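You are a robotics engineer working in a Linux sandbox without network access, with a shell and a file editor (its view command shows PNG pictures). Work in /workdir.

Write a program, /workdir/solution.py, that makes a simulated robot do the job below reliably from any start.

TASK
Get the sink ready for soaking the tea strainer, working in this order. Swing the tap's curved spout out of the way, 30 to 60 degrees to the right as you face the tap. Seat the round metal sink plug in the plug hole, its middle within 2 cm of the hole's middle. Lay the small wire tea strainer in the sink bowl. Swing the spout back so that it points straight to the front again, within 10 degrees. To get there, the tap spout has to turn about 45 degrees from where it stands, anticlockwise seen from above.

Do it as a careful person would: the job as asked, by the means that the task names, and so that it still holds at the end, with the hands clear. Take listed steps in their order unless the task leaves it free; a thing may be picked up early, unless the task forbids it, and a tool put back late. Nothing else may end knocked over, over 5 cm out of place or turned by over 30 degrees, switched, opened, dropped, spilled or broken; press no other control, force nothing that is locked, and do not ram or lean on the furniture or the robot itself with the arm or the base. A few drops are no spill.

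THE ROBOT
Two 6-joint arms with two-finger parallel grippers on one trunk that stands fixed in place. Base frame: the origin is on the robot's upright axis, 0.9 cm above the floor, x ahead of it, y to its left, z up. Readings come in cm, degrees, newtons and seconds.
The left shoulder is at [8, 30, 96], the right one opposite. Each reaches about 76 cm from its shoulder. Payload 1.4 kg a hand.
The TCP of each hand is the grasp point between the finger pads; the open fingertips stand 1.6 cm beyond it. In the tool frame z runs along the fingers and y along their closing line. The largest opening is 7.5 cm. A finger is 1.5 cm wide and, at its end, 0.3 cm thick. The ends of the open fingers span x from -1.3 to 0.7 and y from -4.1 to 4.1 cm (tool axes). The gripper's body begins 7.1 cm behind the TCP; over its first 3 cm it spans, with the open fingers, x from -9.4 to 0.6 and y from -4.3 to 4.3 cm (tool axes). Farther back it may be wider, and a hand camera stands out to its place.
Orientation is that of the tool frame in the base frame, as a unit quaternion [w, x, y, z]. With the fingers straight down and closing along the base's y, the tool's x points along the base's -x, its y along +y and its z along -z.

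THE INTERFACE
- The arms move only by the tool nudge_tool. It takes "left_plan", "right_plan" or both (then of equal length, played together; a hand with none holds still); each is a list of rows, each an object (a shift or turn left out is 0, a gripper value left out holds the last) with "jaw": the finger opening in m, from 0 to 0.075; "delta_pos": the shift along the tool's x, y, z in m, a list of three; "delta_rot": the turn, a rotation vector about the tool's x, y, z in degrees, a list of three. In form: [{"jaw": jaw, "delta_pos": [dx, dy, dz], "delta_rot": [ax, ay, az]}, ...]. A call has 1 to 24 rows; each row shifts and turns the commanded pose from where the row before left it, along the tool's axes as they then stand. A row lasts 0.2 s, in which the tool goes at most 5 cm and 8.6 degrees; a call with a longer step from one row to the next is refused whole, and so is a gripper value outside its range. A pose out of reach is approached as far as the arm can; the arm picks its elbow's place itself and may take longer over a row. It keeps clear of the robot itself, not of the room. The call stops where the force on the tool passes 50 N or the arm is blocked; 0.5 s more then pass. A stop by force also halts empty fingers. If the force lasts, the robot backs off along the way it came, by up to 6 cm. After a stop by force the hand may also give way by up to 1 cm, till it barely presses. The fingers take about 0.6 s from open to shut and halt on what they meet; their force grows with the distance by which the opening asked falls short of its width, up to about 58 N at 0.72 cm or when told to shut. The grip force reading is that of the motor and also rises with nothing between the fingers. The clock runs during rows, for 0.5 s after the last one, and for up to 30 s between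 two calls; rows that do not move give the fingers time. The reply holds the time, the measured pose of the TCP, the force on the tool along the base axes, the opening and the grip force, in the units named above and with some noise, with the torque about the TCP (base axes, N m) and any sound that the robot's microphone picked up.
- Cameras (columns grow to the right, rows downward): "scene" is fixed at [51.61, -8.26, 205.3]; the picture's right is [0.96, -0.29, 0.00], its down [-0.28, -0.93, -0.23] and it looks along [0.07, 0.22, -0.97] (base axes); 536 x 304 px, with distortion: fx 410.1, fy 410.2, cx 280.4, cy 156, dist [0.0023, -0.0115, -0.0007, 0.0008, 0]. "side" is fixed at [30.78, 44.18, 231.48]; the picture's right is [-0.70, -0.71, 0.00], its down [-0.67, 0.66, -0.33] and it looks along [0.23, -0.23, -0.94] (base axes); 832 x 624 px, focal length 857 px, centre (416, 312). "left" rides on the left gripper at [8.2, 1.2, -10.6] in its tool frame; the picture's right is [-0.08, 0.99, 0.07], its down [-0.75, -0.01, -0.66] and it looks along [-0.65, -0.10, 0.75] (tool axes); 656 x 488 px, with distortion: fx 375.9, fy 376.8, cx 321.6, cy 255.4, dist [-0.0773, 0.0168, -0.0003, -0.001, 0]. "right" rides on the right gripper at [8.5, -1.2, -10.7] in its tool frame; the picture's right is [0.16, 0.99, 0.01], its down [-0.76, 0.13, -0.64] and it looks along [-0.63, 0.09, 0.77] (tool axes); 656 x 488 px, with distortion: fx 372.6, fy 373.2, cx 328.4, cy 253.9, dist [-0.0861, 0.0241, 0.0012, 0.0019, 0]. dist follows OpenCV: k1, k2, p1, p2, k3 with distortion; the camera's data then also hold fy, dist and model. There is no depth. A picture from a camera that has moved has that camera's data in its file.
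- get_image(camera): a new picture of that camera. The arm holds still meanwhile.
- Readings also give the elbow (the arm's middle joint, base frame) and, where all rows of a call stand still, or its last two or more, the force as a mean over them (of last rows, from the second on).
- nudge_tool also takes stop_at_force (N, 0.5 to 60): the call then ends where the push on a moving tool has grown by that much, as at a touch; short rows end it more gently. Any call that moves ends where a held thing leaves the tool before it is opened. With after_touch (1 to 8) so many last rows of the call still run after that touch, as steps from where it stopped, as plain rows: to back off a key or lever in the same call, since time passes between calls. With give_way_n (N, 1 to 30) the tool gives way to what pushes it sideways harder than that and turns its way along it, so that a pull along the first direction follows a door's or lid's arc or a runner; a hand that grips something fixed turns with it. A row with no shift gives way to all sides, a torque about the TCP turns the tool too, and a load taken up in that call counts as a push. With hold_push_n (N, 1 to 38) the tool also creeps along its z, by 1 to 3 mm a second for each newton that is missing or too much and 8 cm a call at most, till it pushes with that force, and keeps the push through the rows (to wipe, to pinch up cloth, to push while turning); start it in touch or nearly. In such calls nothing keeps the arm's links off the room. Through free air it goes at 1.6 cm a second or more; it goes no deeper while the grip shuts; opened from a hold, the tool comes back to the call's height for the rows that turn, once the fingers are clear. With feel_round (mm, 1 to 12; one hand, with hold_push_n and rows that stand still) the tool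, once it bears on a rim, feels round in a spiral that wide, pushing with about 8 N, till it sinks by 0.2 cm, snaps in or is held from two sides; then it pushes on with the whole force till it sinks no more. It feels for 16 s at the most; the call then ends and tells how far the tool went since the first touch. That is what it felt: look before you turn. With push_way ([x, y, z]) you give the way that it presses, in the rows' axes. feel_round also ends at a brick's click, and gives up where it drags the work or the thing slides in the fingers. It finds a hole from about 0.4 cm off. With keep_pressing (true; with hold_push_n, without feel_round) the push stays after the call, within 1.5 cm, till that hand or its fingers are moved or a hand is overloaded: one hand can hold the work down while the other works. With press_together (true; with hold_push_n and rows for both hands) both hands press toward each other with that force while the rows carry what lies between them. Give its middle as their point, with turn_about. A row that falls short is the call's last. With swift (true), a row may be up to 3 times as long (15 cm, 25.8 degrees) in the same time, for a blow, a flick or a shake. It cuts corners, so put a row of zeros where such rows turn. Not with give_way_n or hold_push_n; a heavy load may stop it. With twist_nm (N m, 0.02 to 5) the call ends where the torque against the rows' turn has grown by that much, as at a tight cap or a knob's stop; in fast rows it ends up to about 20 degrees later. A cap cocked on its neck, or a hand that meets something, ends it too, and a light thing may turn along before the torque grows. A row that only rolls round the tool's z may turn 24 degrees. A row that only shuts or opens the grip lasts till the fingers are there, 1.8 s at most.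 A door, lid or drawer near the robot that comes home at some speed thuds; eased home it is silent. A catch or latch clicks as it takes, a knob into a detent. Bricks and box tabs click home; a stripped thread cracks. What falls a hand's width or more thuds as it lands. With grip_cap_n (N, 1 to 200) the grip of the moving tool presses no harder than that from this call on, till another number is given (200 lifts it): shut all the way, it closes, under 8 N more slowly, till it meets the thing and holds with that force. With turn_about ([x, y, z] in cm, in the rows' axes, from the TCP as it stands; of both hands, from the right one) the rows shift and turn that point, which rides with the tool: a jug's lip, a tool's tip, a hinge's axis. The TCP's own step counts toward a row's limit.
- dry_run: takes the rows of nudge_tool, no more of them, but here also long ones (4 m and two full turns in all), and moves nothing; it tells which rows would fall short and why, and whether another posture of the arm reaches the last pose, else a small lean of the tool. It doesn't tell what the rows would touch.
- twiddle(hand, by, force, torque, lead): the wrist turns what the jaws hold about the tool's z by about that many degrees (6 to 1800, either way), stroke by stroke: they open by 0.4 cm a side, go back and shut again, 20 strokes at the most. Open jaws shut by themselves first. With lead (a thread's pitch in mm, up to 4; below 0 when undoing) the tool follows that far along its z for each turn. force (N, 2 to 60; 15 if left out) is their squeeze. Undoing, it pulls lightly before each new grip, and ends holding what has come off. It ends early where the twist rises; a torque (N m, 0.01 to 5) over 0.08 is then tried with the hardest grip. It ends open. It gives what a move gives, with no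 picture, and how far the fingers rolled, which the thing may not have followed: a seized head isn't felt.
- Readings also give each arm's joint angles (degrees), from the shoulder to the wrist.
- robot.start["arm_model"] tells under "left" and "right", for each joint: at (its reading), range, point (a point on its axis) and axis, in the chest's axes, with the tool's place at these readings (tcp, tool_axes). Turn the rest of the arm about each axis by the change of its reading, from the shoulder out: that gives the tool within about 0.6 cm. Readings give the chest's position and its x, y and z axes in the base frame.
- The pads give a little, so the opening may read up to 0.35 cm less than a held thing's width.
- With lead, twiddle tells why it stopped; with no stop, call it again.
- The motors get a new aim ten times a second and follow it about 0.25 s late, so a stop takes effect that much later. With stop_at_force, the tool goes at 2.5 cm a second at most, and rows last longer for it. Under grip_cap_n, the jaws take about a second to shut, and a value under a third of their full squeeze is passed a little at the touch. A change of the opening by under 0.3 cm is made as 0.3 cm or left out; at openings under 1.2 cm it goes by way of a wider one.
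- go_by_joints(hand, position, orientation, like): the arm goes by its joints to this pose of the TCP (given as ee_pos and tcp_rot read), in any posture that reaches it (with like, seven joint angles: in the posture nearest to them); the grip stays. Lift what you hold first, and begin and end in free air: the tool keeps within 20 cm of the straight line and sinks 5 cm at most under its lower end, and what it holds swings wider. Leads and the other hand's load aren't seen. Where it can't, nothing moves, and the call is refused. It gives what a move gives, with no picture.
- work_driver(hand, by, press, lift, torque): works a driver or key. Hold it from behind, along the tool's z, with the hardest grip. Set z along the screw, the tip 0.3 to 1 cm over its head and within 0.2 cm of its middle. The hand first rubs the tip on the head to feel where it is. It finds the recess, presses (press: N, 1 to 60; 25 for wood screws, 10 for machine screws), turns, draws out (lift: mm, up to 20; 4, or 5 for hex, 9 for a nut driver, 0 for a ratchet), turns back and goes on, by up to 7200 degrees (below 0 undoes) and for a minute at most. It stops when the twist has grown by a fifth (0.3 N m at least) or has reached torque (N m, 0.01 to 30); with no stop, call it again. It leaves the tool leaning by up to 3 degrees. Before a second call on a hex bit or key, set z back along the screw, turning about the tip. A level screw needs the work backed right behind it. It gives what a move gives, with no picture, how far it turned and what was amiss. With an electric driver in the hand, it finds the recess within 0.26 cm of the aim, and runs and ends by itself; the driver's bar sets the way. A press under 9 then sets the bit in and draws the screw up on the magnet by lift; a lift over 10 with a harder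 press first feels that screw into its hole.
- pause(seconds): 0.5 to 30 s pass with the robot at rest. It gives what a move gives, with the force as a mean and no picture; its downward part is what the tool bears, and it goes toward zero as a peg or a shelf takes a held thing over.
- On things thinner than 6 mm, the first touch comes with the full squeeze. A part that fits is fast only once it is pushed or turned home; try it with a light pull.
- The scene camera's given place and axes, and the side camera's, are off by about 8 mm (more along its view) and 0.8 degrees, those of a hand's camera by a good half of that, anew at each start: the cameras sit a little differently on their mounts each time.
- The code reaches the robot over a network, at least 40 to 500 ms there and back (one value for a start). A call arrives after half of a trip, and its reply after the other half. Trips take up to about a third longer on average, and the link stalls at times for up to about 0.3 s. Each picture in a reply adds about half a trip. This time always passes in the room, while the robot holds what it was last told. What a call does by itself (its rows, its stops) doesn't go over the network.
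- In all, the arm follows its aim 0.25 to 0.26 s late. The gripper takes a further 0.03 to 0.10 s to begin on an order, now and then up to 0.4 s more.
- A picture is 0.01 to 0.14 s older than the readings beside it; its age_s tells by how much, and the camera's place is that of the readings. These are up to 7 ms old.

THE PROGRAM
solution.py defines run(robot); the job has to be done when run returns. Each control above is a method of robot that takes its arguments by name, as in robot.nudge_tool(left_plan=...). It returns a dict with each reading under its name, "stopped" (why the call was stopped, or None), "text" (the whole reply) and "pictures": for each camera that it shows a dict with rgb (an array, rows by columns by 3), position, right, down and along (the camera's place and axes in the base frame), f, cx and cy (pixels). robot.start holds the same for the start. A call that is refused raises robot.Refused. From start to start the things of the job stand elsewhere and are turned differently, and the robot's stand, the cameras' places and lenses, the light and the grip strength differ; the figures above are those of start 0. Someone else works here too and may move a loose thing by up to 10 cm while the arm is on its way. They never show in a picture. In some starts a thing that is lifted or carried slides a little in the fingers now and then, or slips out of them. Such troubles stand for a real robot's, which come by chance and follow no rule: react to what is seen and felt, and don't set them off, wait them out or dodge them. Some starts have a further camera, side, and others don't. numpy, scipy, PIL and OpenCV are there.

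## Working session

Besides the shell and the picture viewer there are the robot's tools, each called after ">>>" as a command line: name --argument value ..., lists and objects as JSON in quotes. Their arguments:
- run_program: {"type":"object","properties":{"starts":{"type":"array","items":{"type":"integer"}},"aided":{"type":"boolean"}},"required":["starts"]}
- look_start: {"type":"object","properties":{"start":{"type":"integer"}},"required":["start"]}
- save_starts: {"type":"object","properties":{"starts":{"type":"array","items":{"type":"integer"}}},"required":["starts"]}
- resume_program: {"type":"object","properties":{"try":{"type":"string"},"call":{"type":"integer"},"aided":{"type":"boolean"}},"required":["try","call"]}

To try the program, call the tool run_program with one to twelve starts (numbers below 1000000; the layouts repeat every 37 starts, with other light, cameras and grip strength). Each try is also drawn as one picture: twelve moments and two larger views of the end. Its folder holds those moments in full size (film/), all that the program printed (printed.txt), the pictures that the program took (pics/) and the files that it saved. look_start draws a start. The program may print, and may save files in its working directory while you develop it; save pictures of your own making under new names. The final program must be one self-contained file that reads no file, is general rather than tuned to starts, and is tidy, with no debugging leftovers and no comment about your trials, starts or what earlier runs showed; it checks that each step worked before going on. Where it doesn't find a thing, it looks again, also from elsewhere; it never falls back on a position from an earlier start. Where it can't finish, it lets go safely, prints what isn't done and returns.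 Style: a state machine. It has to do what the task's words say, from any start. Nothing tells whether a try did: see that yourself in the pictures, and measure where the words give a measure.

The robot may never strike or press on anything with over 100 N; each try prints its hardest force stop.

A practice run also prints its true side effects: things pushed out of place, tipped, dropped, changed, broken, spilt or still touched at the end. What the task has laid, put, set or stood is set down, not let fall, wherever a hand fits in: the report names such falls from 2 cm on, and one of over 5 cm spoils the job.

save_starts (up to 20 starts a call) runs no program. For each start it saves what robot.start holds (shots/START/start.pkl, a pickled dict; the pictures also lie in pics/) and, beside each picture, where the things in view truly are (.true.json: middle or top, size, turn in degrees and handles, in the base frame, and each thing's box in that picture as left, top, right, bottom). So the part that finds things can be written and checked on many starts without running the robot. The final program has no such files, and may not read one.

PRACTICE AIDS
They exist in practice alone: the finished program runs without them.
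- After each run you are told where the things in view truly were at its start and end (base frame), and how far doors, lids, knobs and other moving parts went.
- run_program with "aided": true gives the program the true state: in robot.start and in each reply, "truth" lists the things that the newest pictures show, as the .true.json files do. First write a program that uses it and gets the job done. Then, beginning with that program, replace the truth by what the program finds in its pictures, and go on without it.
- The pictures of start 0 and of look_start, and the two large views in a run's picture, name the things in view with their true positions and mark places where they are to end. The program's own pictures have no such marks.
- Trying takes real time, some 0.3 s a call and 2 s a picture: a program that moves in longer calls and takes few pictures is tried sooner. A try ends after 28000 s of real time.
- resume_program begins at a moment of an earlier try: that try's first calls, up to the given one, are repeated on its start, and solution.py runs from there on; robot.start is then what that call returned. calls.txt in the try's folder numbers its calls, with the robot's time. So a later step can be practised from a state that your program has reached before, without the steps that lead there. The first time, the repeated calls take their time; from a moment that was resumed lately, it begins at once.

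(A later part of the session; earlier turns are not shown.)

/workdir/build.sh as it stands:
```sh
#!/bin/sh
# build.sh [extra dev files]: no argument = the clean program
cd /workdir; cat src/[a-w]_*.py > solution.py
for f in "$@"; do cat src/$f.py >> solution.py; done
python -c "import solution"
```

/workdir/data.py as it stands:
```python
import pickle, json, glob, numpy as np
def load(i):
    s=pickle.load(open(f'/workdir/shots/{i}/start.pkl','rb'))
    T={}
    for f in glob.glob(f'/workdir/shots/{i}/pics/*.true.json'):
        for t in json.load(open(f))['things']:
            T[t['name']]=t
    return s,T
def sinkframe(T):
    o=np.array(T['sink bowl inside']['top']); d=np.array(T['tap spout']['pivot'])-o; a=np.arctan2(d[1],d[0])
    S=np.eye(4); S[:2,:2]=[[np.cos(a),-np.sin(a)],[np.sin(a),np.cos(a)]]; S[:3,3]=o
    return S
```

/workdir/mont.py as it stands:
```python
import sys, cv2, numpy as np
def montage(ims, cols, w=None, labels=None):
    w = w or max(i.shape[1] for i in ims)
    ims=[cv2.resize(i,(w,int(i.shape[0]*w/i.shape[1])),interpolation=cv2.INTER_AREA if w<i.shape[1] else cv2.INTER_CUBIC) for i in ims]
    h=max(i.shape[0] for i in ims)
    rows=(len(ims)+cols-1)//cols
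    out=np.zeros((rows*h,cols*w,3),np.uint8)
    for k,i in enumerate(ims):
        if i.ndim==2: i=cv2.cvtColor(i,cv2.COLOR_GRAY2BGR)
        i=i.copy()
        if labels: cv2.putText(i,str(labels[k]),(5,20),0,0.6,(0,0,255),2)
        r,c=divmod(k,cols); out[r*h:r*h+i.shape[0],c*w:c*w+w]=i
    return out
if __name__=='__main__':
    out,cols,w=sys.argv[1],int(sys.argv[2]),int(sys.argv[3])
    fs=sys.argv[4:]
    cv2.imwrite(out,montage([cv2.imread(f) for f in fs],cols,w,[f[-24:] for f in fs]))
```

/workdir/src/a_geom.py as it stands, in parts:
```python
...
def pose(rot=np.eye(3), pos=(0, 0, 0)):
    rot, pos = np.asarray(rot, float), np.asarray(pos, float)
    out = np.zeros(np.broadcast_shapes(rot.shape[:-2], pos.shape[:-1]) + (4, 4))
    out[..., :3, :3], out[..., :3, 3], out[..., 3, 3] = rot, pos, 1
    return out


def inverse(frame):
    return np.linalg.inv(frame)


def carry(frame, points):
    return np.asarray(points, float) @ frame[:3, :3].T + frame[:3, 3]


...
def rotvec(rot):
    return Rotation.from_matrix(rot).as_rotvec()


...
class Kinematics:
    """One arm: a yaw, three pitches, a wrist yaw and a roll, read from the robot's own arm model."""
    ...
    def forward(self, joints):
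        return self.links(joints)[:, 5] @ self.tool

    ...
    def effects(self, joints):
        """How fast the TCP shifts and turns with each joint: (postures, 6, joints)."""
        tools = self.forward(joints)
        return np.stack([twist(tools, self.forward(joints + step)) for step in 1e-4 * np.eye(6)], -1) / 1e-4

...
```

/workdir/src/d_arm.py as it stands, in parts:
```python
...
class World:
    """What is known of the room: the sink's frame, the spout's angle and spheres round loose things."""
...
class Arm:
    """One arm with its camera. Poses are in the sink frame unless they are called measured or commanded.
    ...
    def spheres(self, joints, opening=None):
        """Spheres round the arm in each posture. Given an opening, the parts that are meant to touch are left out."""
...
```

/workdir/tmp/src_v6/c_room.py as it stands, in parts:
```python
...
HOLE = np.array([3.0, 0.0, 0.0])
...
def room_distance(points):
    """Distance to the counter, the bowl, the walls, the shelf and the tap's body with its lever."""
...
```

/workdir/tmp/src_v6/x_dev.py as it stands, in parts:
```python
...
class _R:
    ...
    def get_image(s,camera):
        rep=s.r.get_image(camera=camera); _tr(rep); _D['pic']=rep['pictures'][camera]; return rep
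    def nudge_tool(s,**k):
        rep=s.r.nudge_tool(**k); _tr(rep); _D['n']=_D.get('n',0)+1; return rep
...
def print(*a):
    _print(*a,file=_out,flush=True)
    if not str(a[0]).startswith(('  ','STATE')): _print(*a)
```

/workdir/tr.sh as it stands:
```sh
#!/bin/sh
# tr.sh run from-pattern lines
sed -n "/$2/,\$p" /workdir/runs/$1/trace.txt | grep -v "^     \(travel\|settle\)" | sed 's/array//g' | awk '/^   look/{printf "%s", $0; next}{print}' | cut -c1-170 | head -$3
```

View /workdir/tmp/m.png

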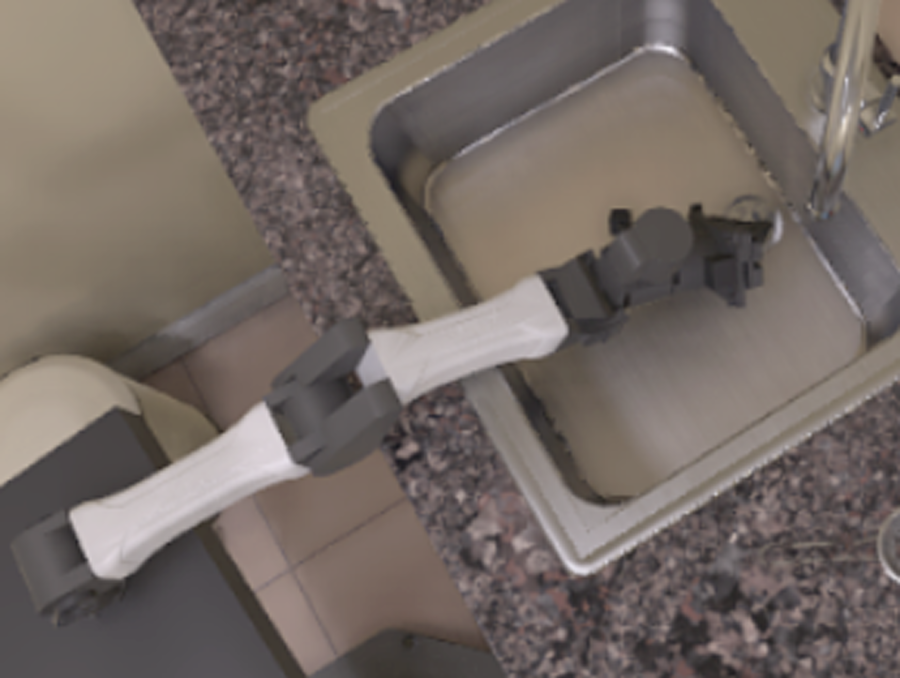

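```bash
cd /workdir && cat > src/x7.py <<'EOF'


def run(robot):
    import re
    def show(tag,r): print(tag,r['left_joint angles'],r['left_ee_pos'],re.findall(r'leant.*|stopped in row \d+',r['text']))
    def meas(r):
        w,x,y,z=r['left_tcp_rot']; return pose(Rotation.from_quat([x,y,z,w]).as_matrix(),r['left_ee_pos'])
    kin=Kinematics(robot.start['arm_model']['left'],np.array(robot.start['chest position']))
    r=robot.start; show('start',r); cmd=meas(r)
    for dq in DQS:
        q=np.radians(r['left_joint angles'])[Kinematics.USED]
        T=kin.forward(q+np.outer(np.linspace(0,1,5),np.radians(dq))); T=T@inverse(T[0])@cmd
        rows=[]
        for a,b in zip(T,T[1:]):
            d=inverse(a)@b; rows.append({'delta_pos':(d[:3,3]/100).tolist(),'delta_rot':np.degrees(rotvec(d[:3,:3])).tolist()})
        r=robot.nudge_tool(left_plan=rows+[{}]); cmd=meas(r) if r['stopped'] else T[-1]; show(dq,r)
DQS=[(0,-3,0,0,0,0),(0,-3,0,0,0,0)]
EOF
./build.sh x7 && echo ok
```

```text
ok
```

>>> resume_program --try "040_start3036" --call 33

```text
start 3036: the program ran to its end; ended at 101 s after 2 calls; force stops 0; side effects: none; picture: runs/045_start3036/film.png
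truly, at the start (base frame, cm): tap spout middle [83.5, 25.3, 119.2], turned to 0.0 degrees (shut 0.0, open 60.0); plug middle [74.3, 26.3, 76.3], turned 71.0 degrees; kitchen sink plug hole top [70.8, 26.3, 75.0], turned -95.0 degrees; tea strainer middle [65.7, -11.3, 94.3], turned -34.0 degrees; sink bowl inside top [67.8, 26.6, 75.0], turned -95.0 degrees; dish cloth middle [50.1, -60.2, 92.1], its own corners [[34.8, -44.2, 92.1], [34.2, -74.4, 92.1], [64.5, -75.7, 92.1], [65.2, -45.4, 92.1]], 100% lying open; dish brush middle [52.0, -31.3, 94.0], turned 36.0 degrees; sponge middle [45.7, -17.5, 93.6]; top sink unit drawer middle [54.5, -50.6, 79.6], slid to 0.0 (shut 0.0, open 47.5)
truly, at the end (base frame, cm): tap spout middle [85.4, 19.4, 119.2], turned to 46.7 degrees (shut 0.0, open 60.0); plug middle [79.9, 22.8, 76.3], turned 68.0 degrees; kitchen sink plug hole top [70.8, 26.3, 75.0], turned -95.0 degrees; tea strainer middle [65.7, -11.3, 94.3], turned -34.0 degrees; sink bowl inside top [67.8, 26.6, 75.0], turned -95.0 degrees; tap lever middle [90.7, 18.7, 99.2], turned to 0.0 degrees (shut 0.0, open 40.0); dish cloth middle [50.1, -60.2, 92.1], its own corners [[34.8, -44.2, 92.1], [34.2, -74.4, 92.1], [64.5, -75.7, 92.1], [65.2, -45.4, 92.1]], 100% lying open; dish brush middle [52.0, -31.3, 94.0], turned 36.0 degrees; sponge middle [45.7, -17.5, 93.6]; top sink unit drawer middle [54.5, -50.6, 79.6], slid to 0.0 (shut 0.0, open 47.5)
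truly, parts that move: tap spout turns from 0 (shut) to 60 (open) degrees: 0 at the start, 0 to 46.7 on the way, 46.7 at the end; top sink unit drawer slides from 0 (shut) to 475 (open) mm: 0 at the start, 0 to 0 on the way, 0 at the end; tap lever turns from 0 (shut) to 40 (open) degrees: 0 at the start, 0 to 0 on the way, 0 at the end
start [6.1, 90.6, 0.0, 24.5, -2.1, 81.5, -39.6] [79.72, 22.48, 78.1] ['leant on something, up to 54 N', 'stopped in row 5']
(0, -3, 0, 0, 0, 0) [6.0, 90.6, 0.0, 24.2, -2.6, 81.4, -39.6] [79.94, 22.55, 78.54] ['leant on something, up to 50 N', 'stopped in row 4']
(0, -3, 0, 0, 0, 0) [6.0, 89.5, 0.0, 22.0, -1.5, 81.5, -39.5] [80.64, 22.5, 81.34] ['leant on something, up to 22 N']
```

```bash
cd /workdir && sed -i 's/^DQS=.*/DQS=[(0,-0.5,-5,3,0,0),(0,-3,0,0,0,0)]/' src/x7.py && ./build.sh x7 && echo ok
```

```text
ok
```

>>> resume_program --try "040_start3036" --call 33

```text
start 3036: the program ran to its end; ended at 102 s after 2 calls; force stops 0; side effects: none; picture: runs/046_start3036/film.png
truly, at the start (base frame, cm): tap spout middle [83.5, 25.3, 119.2], turned to 0.0 degrees (shut 0.0, open 60.0); plug middle [74.3, 26.3, 76.3], turned 71.0 degrees; kitchen sink plug hole top [70.8, 26.3, 75.0], turned -95.0 degrees; tea strainer middle [65.7, -11.3, 94.3], turned -34.0 degrees; sink bowl inside top [67.8, 26.6, 75.0], turned -95.0 degrees; dish cloth middle [50.1, -60.2, 92.1], its own corners [[34.8, -44.2, 92.1], [34.2, -74.4, 92.1], [64.5, -75.7, 92.1], [65.2, -45.4, 92.1]], 100% lying open; dish brush middle [52.0, -31.3, 94.0], turned 36.0 degrees; sponge middle [45.7, -17.5, 93.6]; top sink unit drawer middle [54.5, -50.6, 79.6], slid to 0.0 (shut 0.0, open 47.5)
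truly, at the end (base frame, cm): tap spout middle [85.4, 19.4, 119.2], turned to 46.7 degrees (shut 0.0, open 60.0); plug middle [79.9, 22.8, 76.3], turned 68.0 degrees; kitchen sink plug hole top [70.8, 26.3, 75.0], turned -95.0 degrees; tea strainer middle [65.7, -11.3, 94.3], turned -34.0 degrees; sink bowl inside top [67.8, 26.6, 75.0], turned -95.0 degrees; tap lever middle [90.7, 18.7, 99.2], turned to 0.0 degrees (shut 0.0, open 40.0); dish cloth middle [50.1, -60.2, 92.1], its own corners [[34.8, -44.2, 92.1], [34.2, -74.4, 92.1], [64.5, -75.7, 92.1], [65.2, -45.4, 92.1]], 100% lying open; dish brush middle [52.0, -31.3, 94.0], turned 36.0 degrees; sponge middle [45.7, -17.5, 93.6]; top sink unit drawer middle [54.5, -50.6, 79.6], slid to 0.0 (shut 0.0, open 47.5)
truly, parts that move: tap spout turns from 0 (shut) to 60 (open) degrees: 0 at the start, 0 to 46.7 on the way, 46.7 at the end; top sink unit drawer slides from 0 (shut) to 475 (open) mm: 0 at the start, 0 to 0 on the way, 0 at the end; tap lever turns from 0 (shut) to 40 (open) degrees: 0 at the start, 0 to 0 on the way, 0 at the end
start [6.1, 90.6, 0.0, 24.5, -2.1, 81.5, -39.6] [79.72, 22.48, 78.1] ['leant on something, up to 54 N', 'stopped in row 5']
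(0, -0.5, -5, 3, 0, 0) [6.0, 90.3, 0.0, 19.4, 1.0, 81.5, -39.5] [80.61, 22.51, 81.54] ['leant on something, up to 42 N']
(0, -3, 0, 0, 0, 0) [6.4, 89.7, 0.0, 15.3, 3.1, 81.3, -39.6] [81.2, 21.88, 84.91] []
```

>>> resume_program --try "040_start3036" --call 35

```text
start 3036: the program ran to its end; ended at 105 s after 2 calls; force stops 0; side effects: pressed on sink sink bowl1 with the arm or base; picture: runs/047_start3036/film.png
truly, at the start (base frame, cm): tap spout middle [83.5, 25.3, 119.2], turned to 0.0 degrees (shut 0.0, open 60.0); plug middle [74.3, 26.3, 76.3], turned 71.0 degrees; kitchen sink plug hole top [70.8, 26.3, 75.0], turned -95.0 degrees; tea strainer middle [65.7, -11.3, 94.3], turned -34.0 degrees; sink bowl inside top [67.8, 26.6, 75.0], turned -95.0 degrees; dish cloth middle [50.1, -60.2, 92.1], its own corners [[34.8, -44.2, 92.1], [34.2, -74.4, 92.1], [64.5, -75.7, 92.1], [65.2, -45.4, 92.1]], 100% lying open; dish brush middle [52.0, -31.3, 94.0], turned 36.0 degrees; sponge middle [45.7, -17.5, 93.6]; top sink unit drawer middle [54.5, -50.6, 79.6], slid to 0.0 (shut 0.0, open 47.5)
truly, at the end (base frame, cm): tap spout middle [85.4, 19.4, 119.2], turned to 46.7 degrees (shut 0.0, open 60.0); plug middle [79.9, 22.8, 76.3], turned 68.0 degrees; kitchen sink plug hole top [70.8, 26.3, 75.0], turned -95.0 degrees; tea strainer middle [65.7, -11.3, 94.3], turned -34.0 degrees; sink bowl inside top [67.8, 26.6, 75.0], turned -95.0 degrees; tap lever middle [90.7, 18.7, 99.2], turned to 0.0 degrees (shut 0.0, open 40.0); dish cloth middle [50.1, -60.2, 92.1], its own corners [[34.8, -44.2, 92.1], [34.2, -74.4, 92.1], [64.5, -75.7, 92.1], [65.2, -45.4, 92.1]], 100% lying open; dish brush middle [52.0, -31.3,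 94.0], turned 36.0 degrees; sponge middle [45.7, -17.5, 93.6]; top sink unit drawer middle [54.5, -50.6, 79.6], slid to 0.0 (shut 0.0, open 47.5)
truly, parts that move: tap spout turns from 0 (shut) to 60 (open) degrees: 0 at the start, 0 to 46.7 on the way, 46.7 at the end; top sink unit drawer slides from 0 (shut) to 475 (open) mm: 0 at the start, 0 to 0 on the way, 0 at the end; tap lever turns from 0 (shut) to 40 (open) degrees: 0 at the start, 0 to 0 on the way, 0 at the end
start [6.0, 91.0, 0.0, 23.5, -3.8, 81.3, -40.5] [80.28, 22.5, 79.11] ['leant on something, up to 166 N', 'stopped in row 4']
(0, -0.5, -5, 3, 0, 0) [6.0, 91.5, 0.0, 16.5, 0.3, 81.4, -40.5] [81.14, 22.41, 82.63] ['leant on something, up to 29 N']
(0, -3, 0, 0, 0, 0) [6.2, 89.4, 0.0, 15.5, 1.0, 81.3, -40.5] [81.62, 22.1, 85.87] []
```

```bash
cd /workdir; cat > t51.py <<'EOF'
from dev import *
import re
s=load(2); s=s[0] if isinstance(s,tuple) else s
class R: start=s
w=World(); A={h:Arm(R,h,w) for h in('left','right')}
for d in sorted(sum([glob.glob('runs/%s_*'%r) for r in sys.argv[1:]],[])):
    try: L=pickle.load(open(d+'/log.pkl','rb')); M=pickle.load(open(d+'/moves.pkl','rb'))
    except Exception: continue
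    w.sink=L[0]['sink']; out=[]
    for l in L: A[l['h']].errors=l['err']
    for m in M:
        a=A[m['h']]; p,r=a.spheres(m['q'],3.0); dd=(room_distance(p[0])-r)[:22]; i=dd.argmin()
        f=re.findall(r'up to (\d+) N',m['text'])
        if dd[i]<2.2 or f: out.append('%.1f#%d/e%.0f%s'%(dd[i],i if i<4 else 4+(i-4)%9,np.degrees(m['q'][2]),'!'+f[0] if f else ''))
    if out: print(d[5:],int(d.split('start')[1])%37,*out)
EOF
python t51.py 036 037 038 039 041
```

```text
036_start2112 3 2.1#4/e50 0.3#4/e48 0.1#6/e22 0.1#6/e23 0.2#6/e25 0.3#6/e26 2.0#4/e67 2.0#4/e67
037_start3000 3 2.1#4/e49 0.5#4/e48 -1.1#3/e16 0.1#6/e26 0.3#6/e26 0.3#4/e46!7 0.3#4/e46 2.0#4/e60!17 0.7#4/e48 0.2#7/e23 0.3#6/e27 0.7#6/e24 0.8#6/e24
037_start3006 9 3.2#2/e26!16
037_start3008 11 2.1#4/e46 2.0#4/e46
```

```bash
cd /workdir && grep -B4 -A1 "leant" runs/037_start3006/trace.txt | cut -c1-190; echo; ./tr.sh 037_start3000 "STATE drag_plug" 44 | cut -c1-190
```

```text
     travel l t65 [9.4 7.4 9.2] y6 p49 l0 lag [-0.1  0.1 -0.7] F [-9. -0.  0.] w 4.51 0.0 cl6.4 
   look 5 0.77 [8.7 6.7 8.5] y6 p49 l0
   FOUND plug 0.81 [11.2  7.8  0. ] truth (array([11.2,  7.7, -0.1]), 0)
     settle l t70 [10.1  7.5  5.7] y6 p48 l-0 lag [-0.1  0.2 -0.8] F [-10.  -0.   1.] w 4.51 0.0 cl4.7 
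     settle l t73 [11.1  7.7  2.5] y6 p50 l-0 lag [-0.2  0.3 -0.5] F [0. 1. 0.] w 4.51 0.2 cl2.0  the left upper arm leant on something, up to 16 N
     set_jaw l t75 [11.3  7.7  2.5] y6 p51 l-0 lag [-0.4  0.3 -0.5] F [-1. -1.  0.] w 1.95 26.3 cl1.9 

STATE drag_plug
   drag left inf [ 1.4 18.3  2.5] y26 p31 l-42
   drag right 34.7 [ 1.5 17.1  2.6] y94 p54 l-44
   drag right 34.7 [ 1.5 17.1  2.6] y94 p54 l-44
   look 5 0.73 [ 0.8 15.2  8.8] y96 p50 l-41   FOUND plug 0.68 [ 1.8 18.1  0. ] truth (([ 1.8, 18.1, -0.1]), 0)
   drag right 36.1 [ 1.4 17.   2.7] y90 p57 l-40
     set_jaw r t76 [ 1.5 16.9  3.1] y89 p57 l-40 lag [0.  0.1 0.2] F [ 3.  1. -0.] w 2.05 12.5 cl0.3 
     glide r t80 [-0.2 16.3  3.8] y89 p58 l-40 lag [0. 0. 0.] F [ 4. -0. -0.] w 0.0 35.2 cl0.3 stopped in row 11 (right hand): the held thing left the tool; the commanded
Setback in drag_plug: the right arm was stopped: stopped in row 11 (right hand): the held thing left the tool; the commanded pose is now the measured one
STATE find_plug
     release r t82 [-0.1 16.4  3.8] y89 p58 l-40 lag [-0.  0. -0.] F [-1. -0. -1.] w 3.1 0.1 cl0.3 
     release r t85 [-1.1 14.5  8.6] y89 p57 l-40 lag [ 0.1 -0.2  1.1] F [ 6. -0. -2.] w 3.1 0.0 cl2.1  the right forearm leant on something, up to 17 N
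   look 6 0.77 [-0.6  7.6 15.5] y62 p39 l-40   FOUND plug 0.72 [ 1.9 17.7  0. ] truth (([ 1.9, 17.6, -0.1]), 0)
STATE take_plug
   plan left inf
   plan right inf
STATE drag_plug
   drag left inf [ 1.4 17.9  2.5] y26 p31 l-42
   drag right 33.9 [ 1.6 16.8  2.6] y103 p48 l-47
   drag right 33.9 [ 1.6 16.8  2.6] y103 p48 l-47
   look 7 0.77 [ 0.8 15.1  8.9] y102 p49 l-47   FOUND plug 0.71 [ 2.  17.6  0. ] truth (([ 1.9, 17.6, -0.1]), 0)
   drag right 34.6 [ 1.6 16.6  2.6] y102 p50 l-47
     set_jaw r t115 [ 2.2 17.2  4.5] y101 p51 l-50 lag [-1.1  0.2 -2.2] F [-4.  0.  3.] w 1.03 14.1 cl0.8 
     glide r t122 [2.2 9.1 5. ] y102 p51 l-50 lag [-0.6 -0.9 -0.6] F [ 4.  1. -2.] w 0.8 29.9 cl2.2 
     release r t123 [2.3 8.3 4.4] y102 p50 l-49 lag [-0.2 -0.2 -0. ] F [ 0.  0. -1.] w 3.1 0.0 cl2.5 
     release r t126 [1.5 6.1 9.3] y102 p49 l-48 lag [ 0.3 -0.1  1.3] F [ 3.  0. -2.] w 3.1 0.1 cl4.1 
STATE find_plug
   look 8 0.68 [-3.2  1.8 14.8] y111 p12 l-34   FOUND plug 0.62 [ 3. 10.  0.] truth (([ 2.9,  9.9, -0.1]), 0)
STATE take_plug
   plan left inf
   plan right 9.9 [2.8 9.7 2.4] y68 p48 l-21 2.0
   look 9 0.77 [1.3 8.5 8.9] y68 p48 l-21   FOUND plug 0.62 [3.  9.9 0. ] truth (([ 2.9,  9.9, -0.1]), 0)
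     set_jaw r t146 [2.5 9.6 2.6] y69 p48 l-21 lag [-0.1 -0.1  0.1] F [ 6. -2. -0.] w 2.05 27.7 cl2.1 
STATE seat_plug
     glide r t148 [2.1 9.1 3.7] y69 p46 l-20 lag [ 0.6 -0.2  1.9] F [ 5. -0. -3.] w 2.05 26.9 cl3.6 
   look 10 0.49 [ 2.5 -0.3  3.8] y98 p47 l-20     glide r t159 [ 2.7 -0.7  2.5] y99 p48 l-21 lag [-0.3 -0.  -0.6] F [-2.  2.  2.] w 2.05 26.9 cl1.8 
     release r t160 [ 2.9 -0.5  2.8] y99 p49 l-22 lag [-0.6 -0.  -0.9] F [-2.  1.  2.] w 3.95 0.1 cl2.0 
     release r t163 [ 2.2 -2.5  8.2] y99 p48 l-21 lag [ 0.5 -0.3  1.5] F [ 0.  0. -2.] w 3.95 0.0 cl3.6 
STATE find_plug
   look 11 0.53 [-3.  -3.3 12.2] y109 p-6 l-26   FOUND plug 0.60 [ 3.  -0.4  0. ] truth (([ 2.9, -0.4,  0. ]), 1)
STATE find_strainer
   look 12 0.95 [ -9.4 -28.7  40. ] y117 p-43 l-19   FOUND str 0.67 (([  0.1, -43.2,  19.6]), -49, 1) truth (([  0.1, -43.3,  19.7]), -49, 0)
   look 13 1.00 [ -5.7 -42.1  31.7] y88 p-19 l-18   FOUND str 0.80 (([  0.1, -43.2,  19.7]), -50, 1) truth (([  0.1, -43.3,  19.7]), -49, 0)
STATE take_strainer
```

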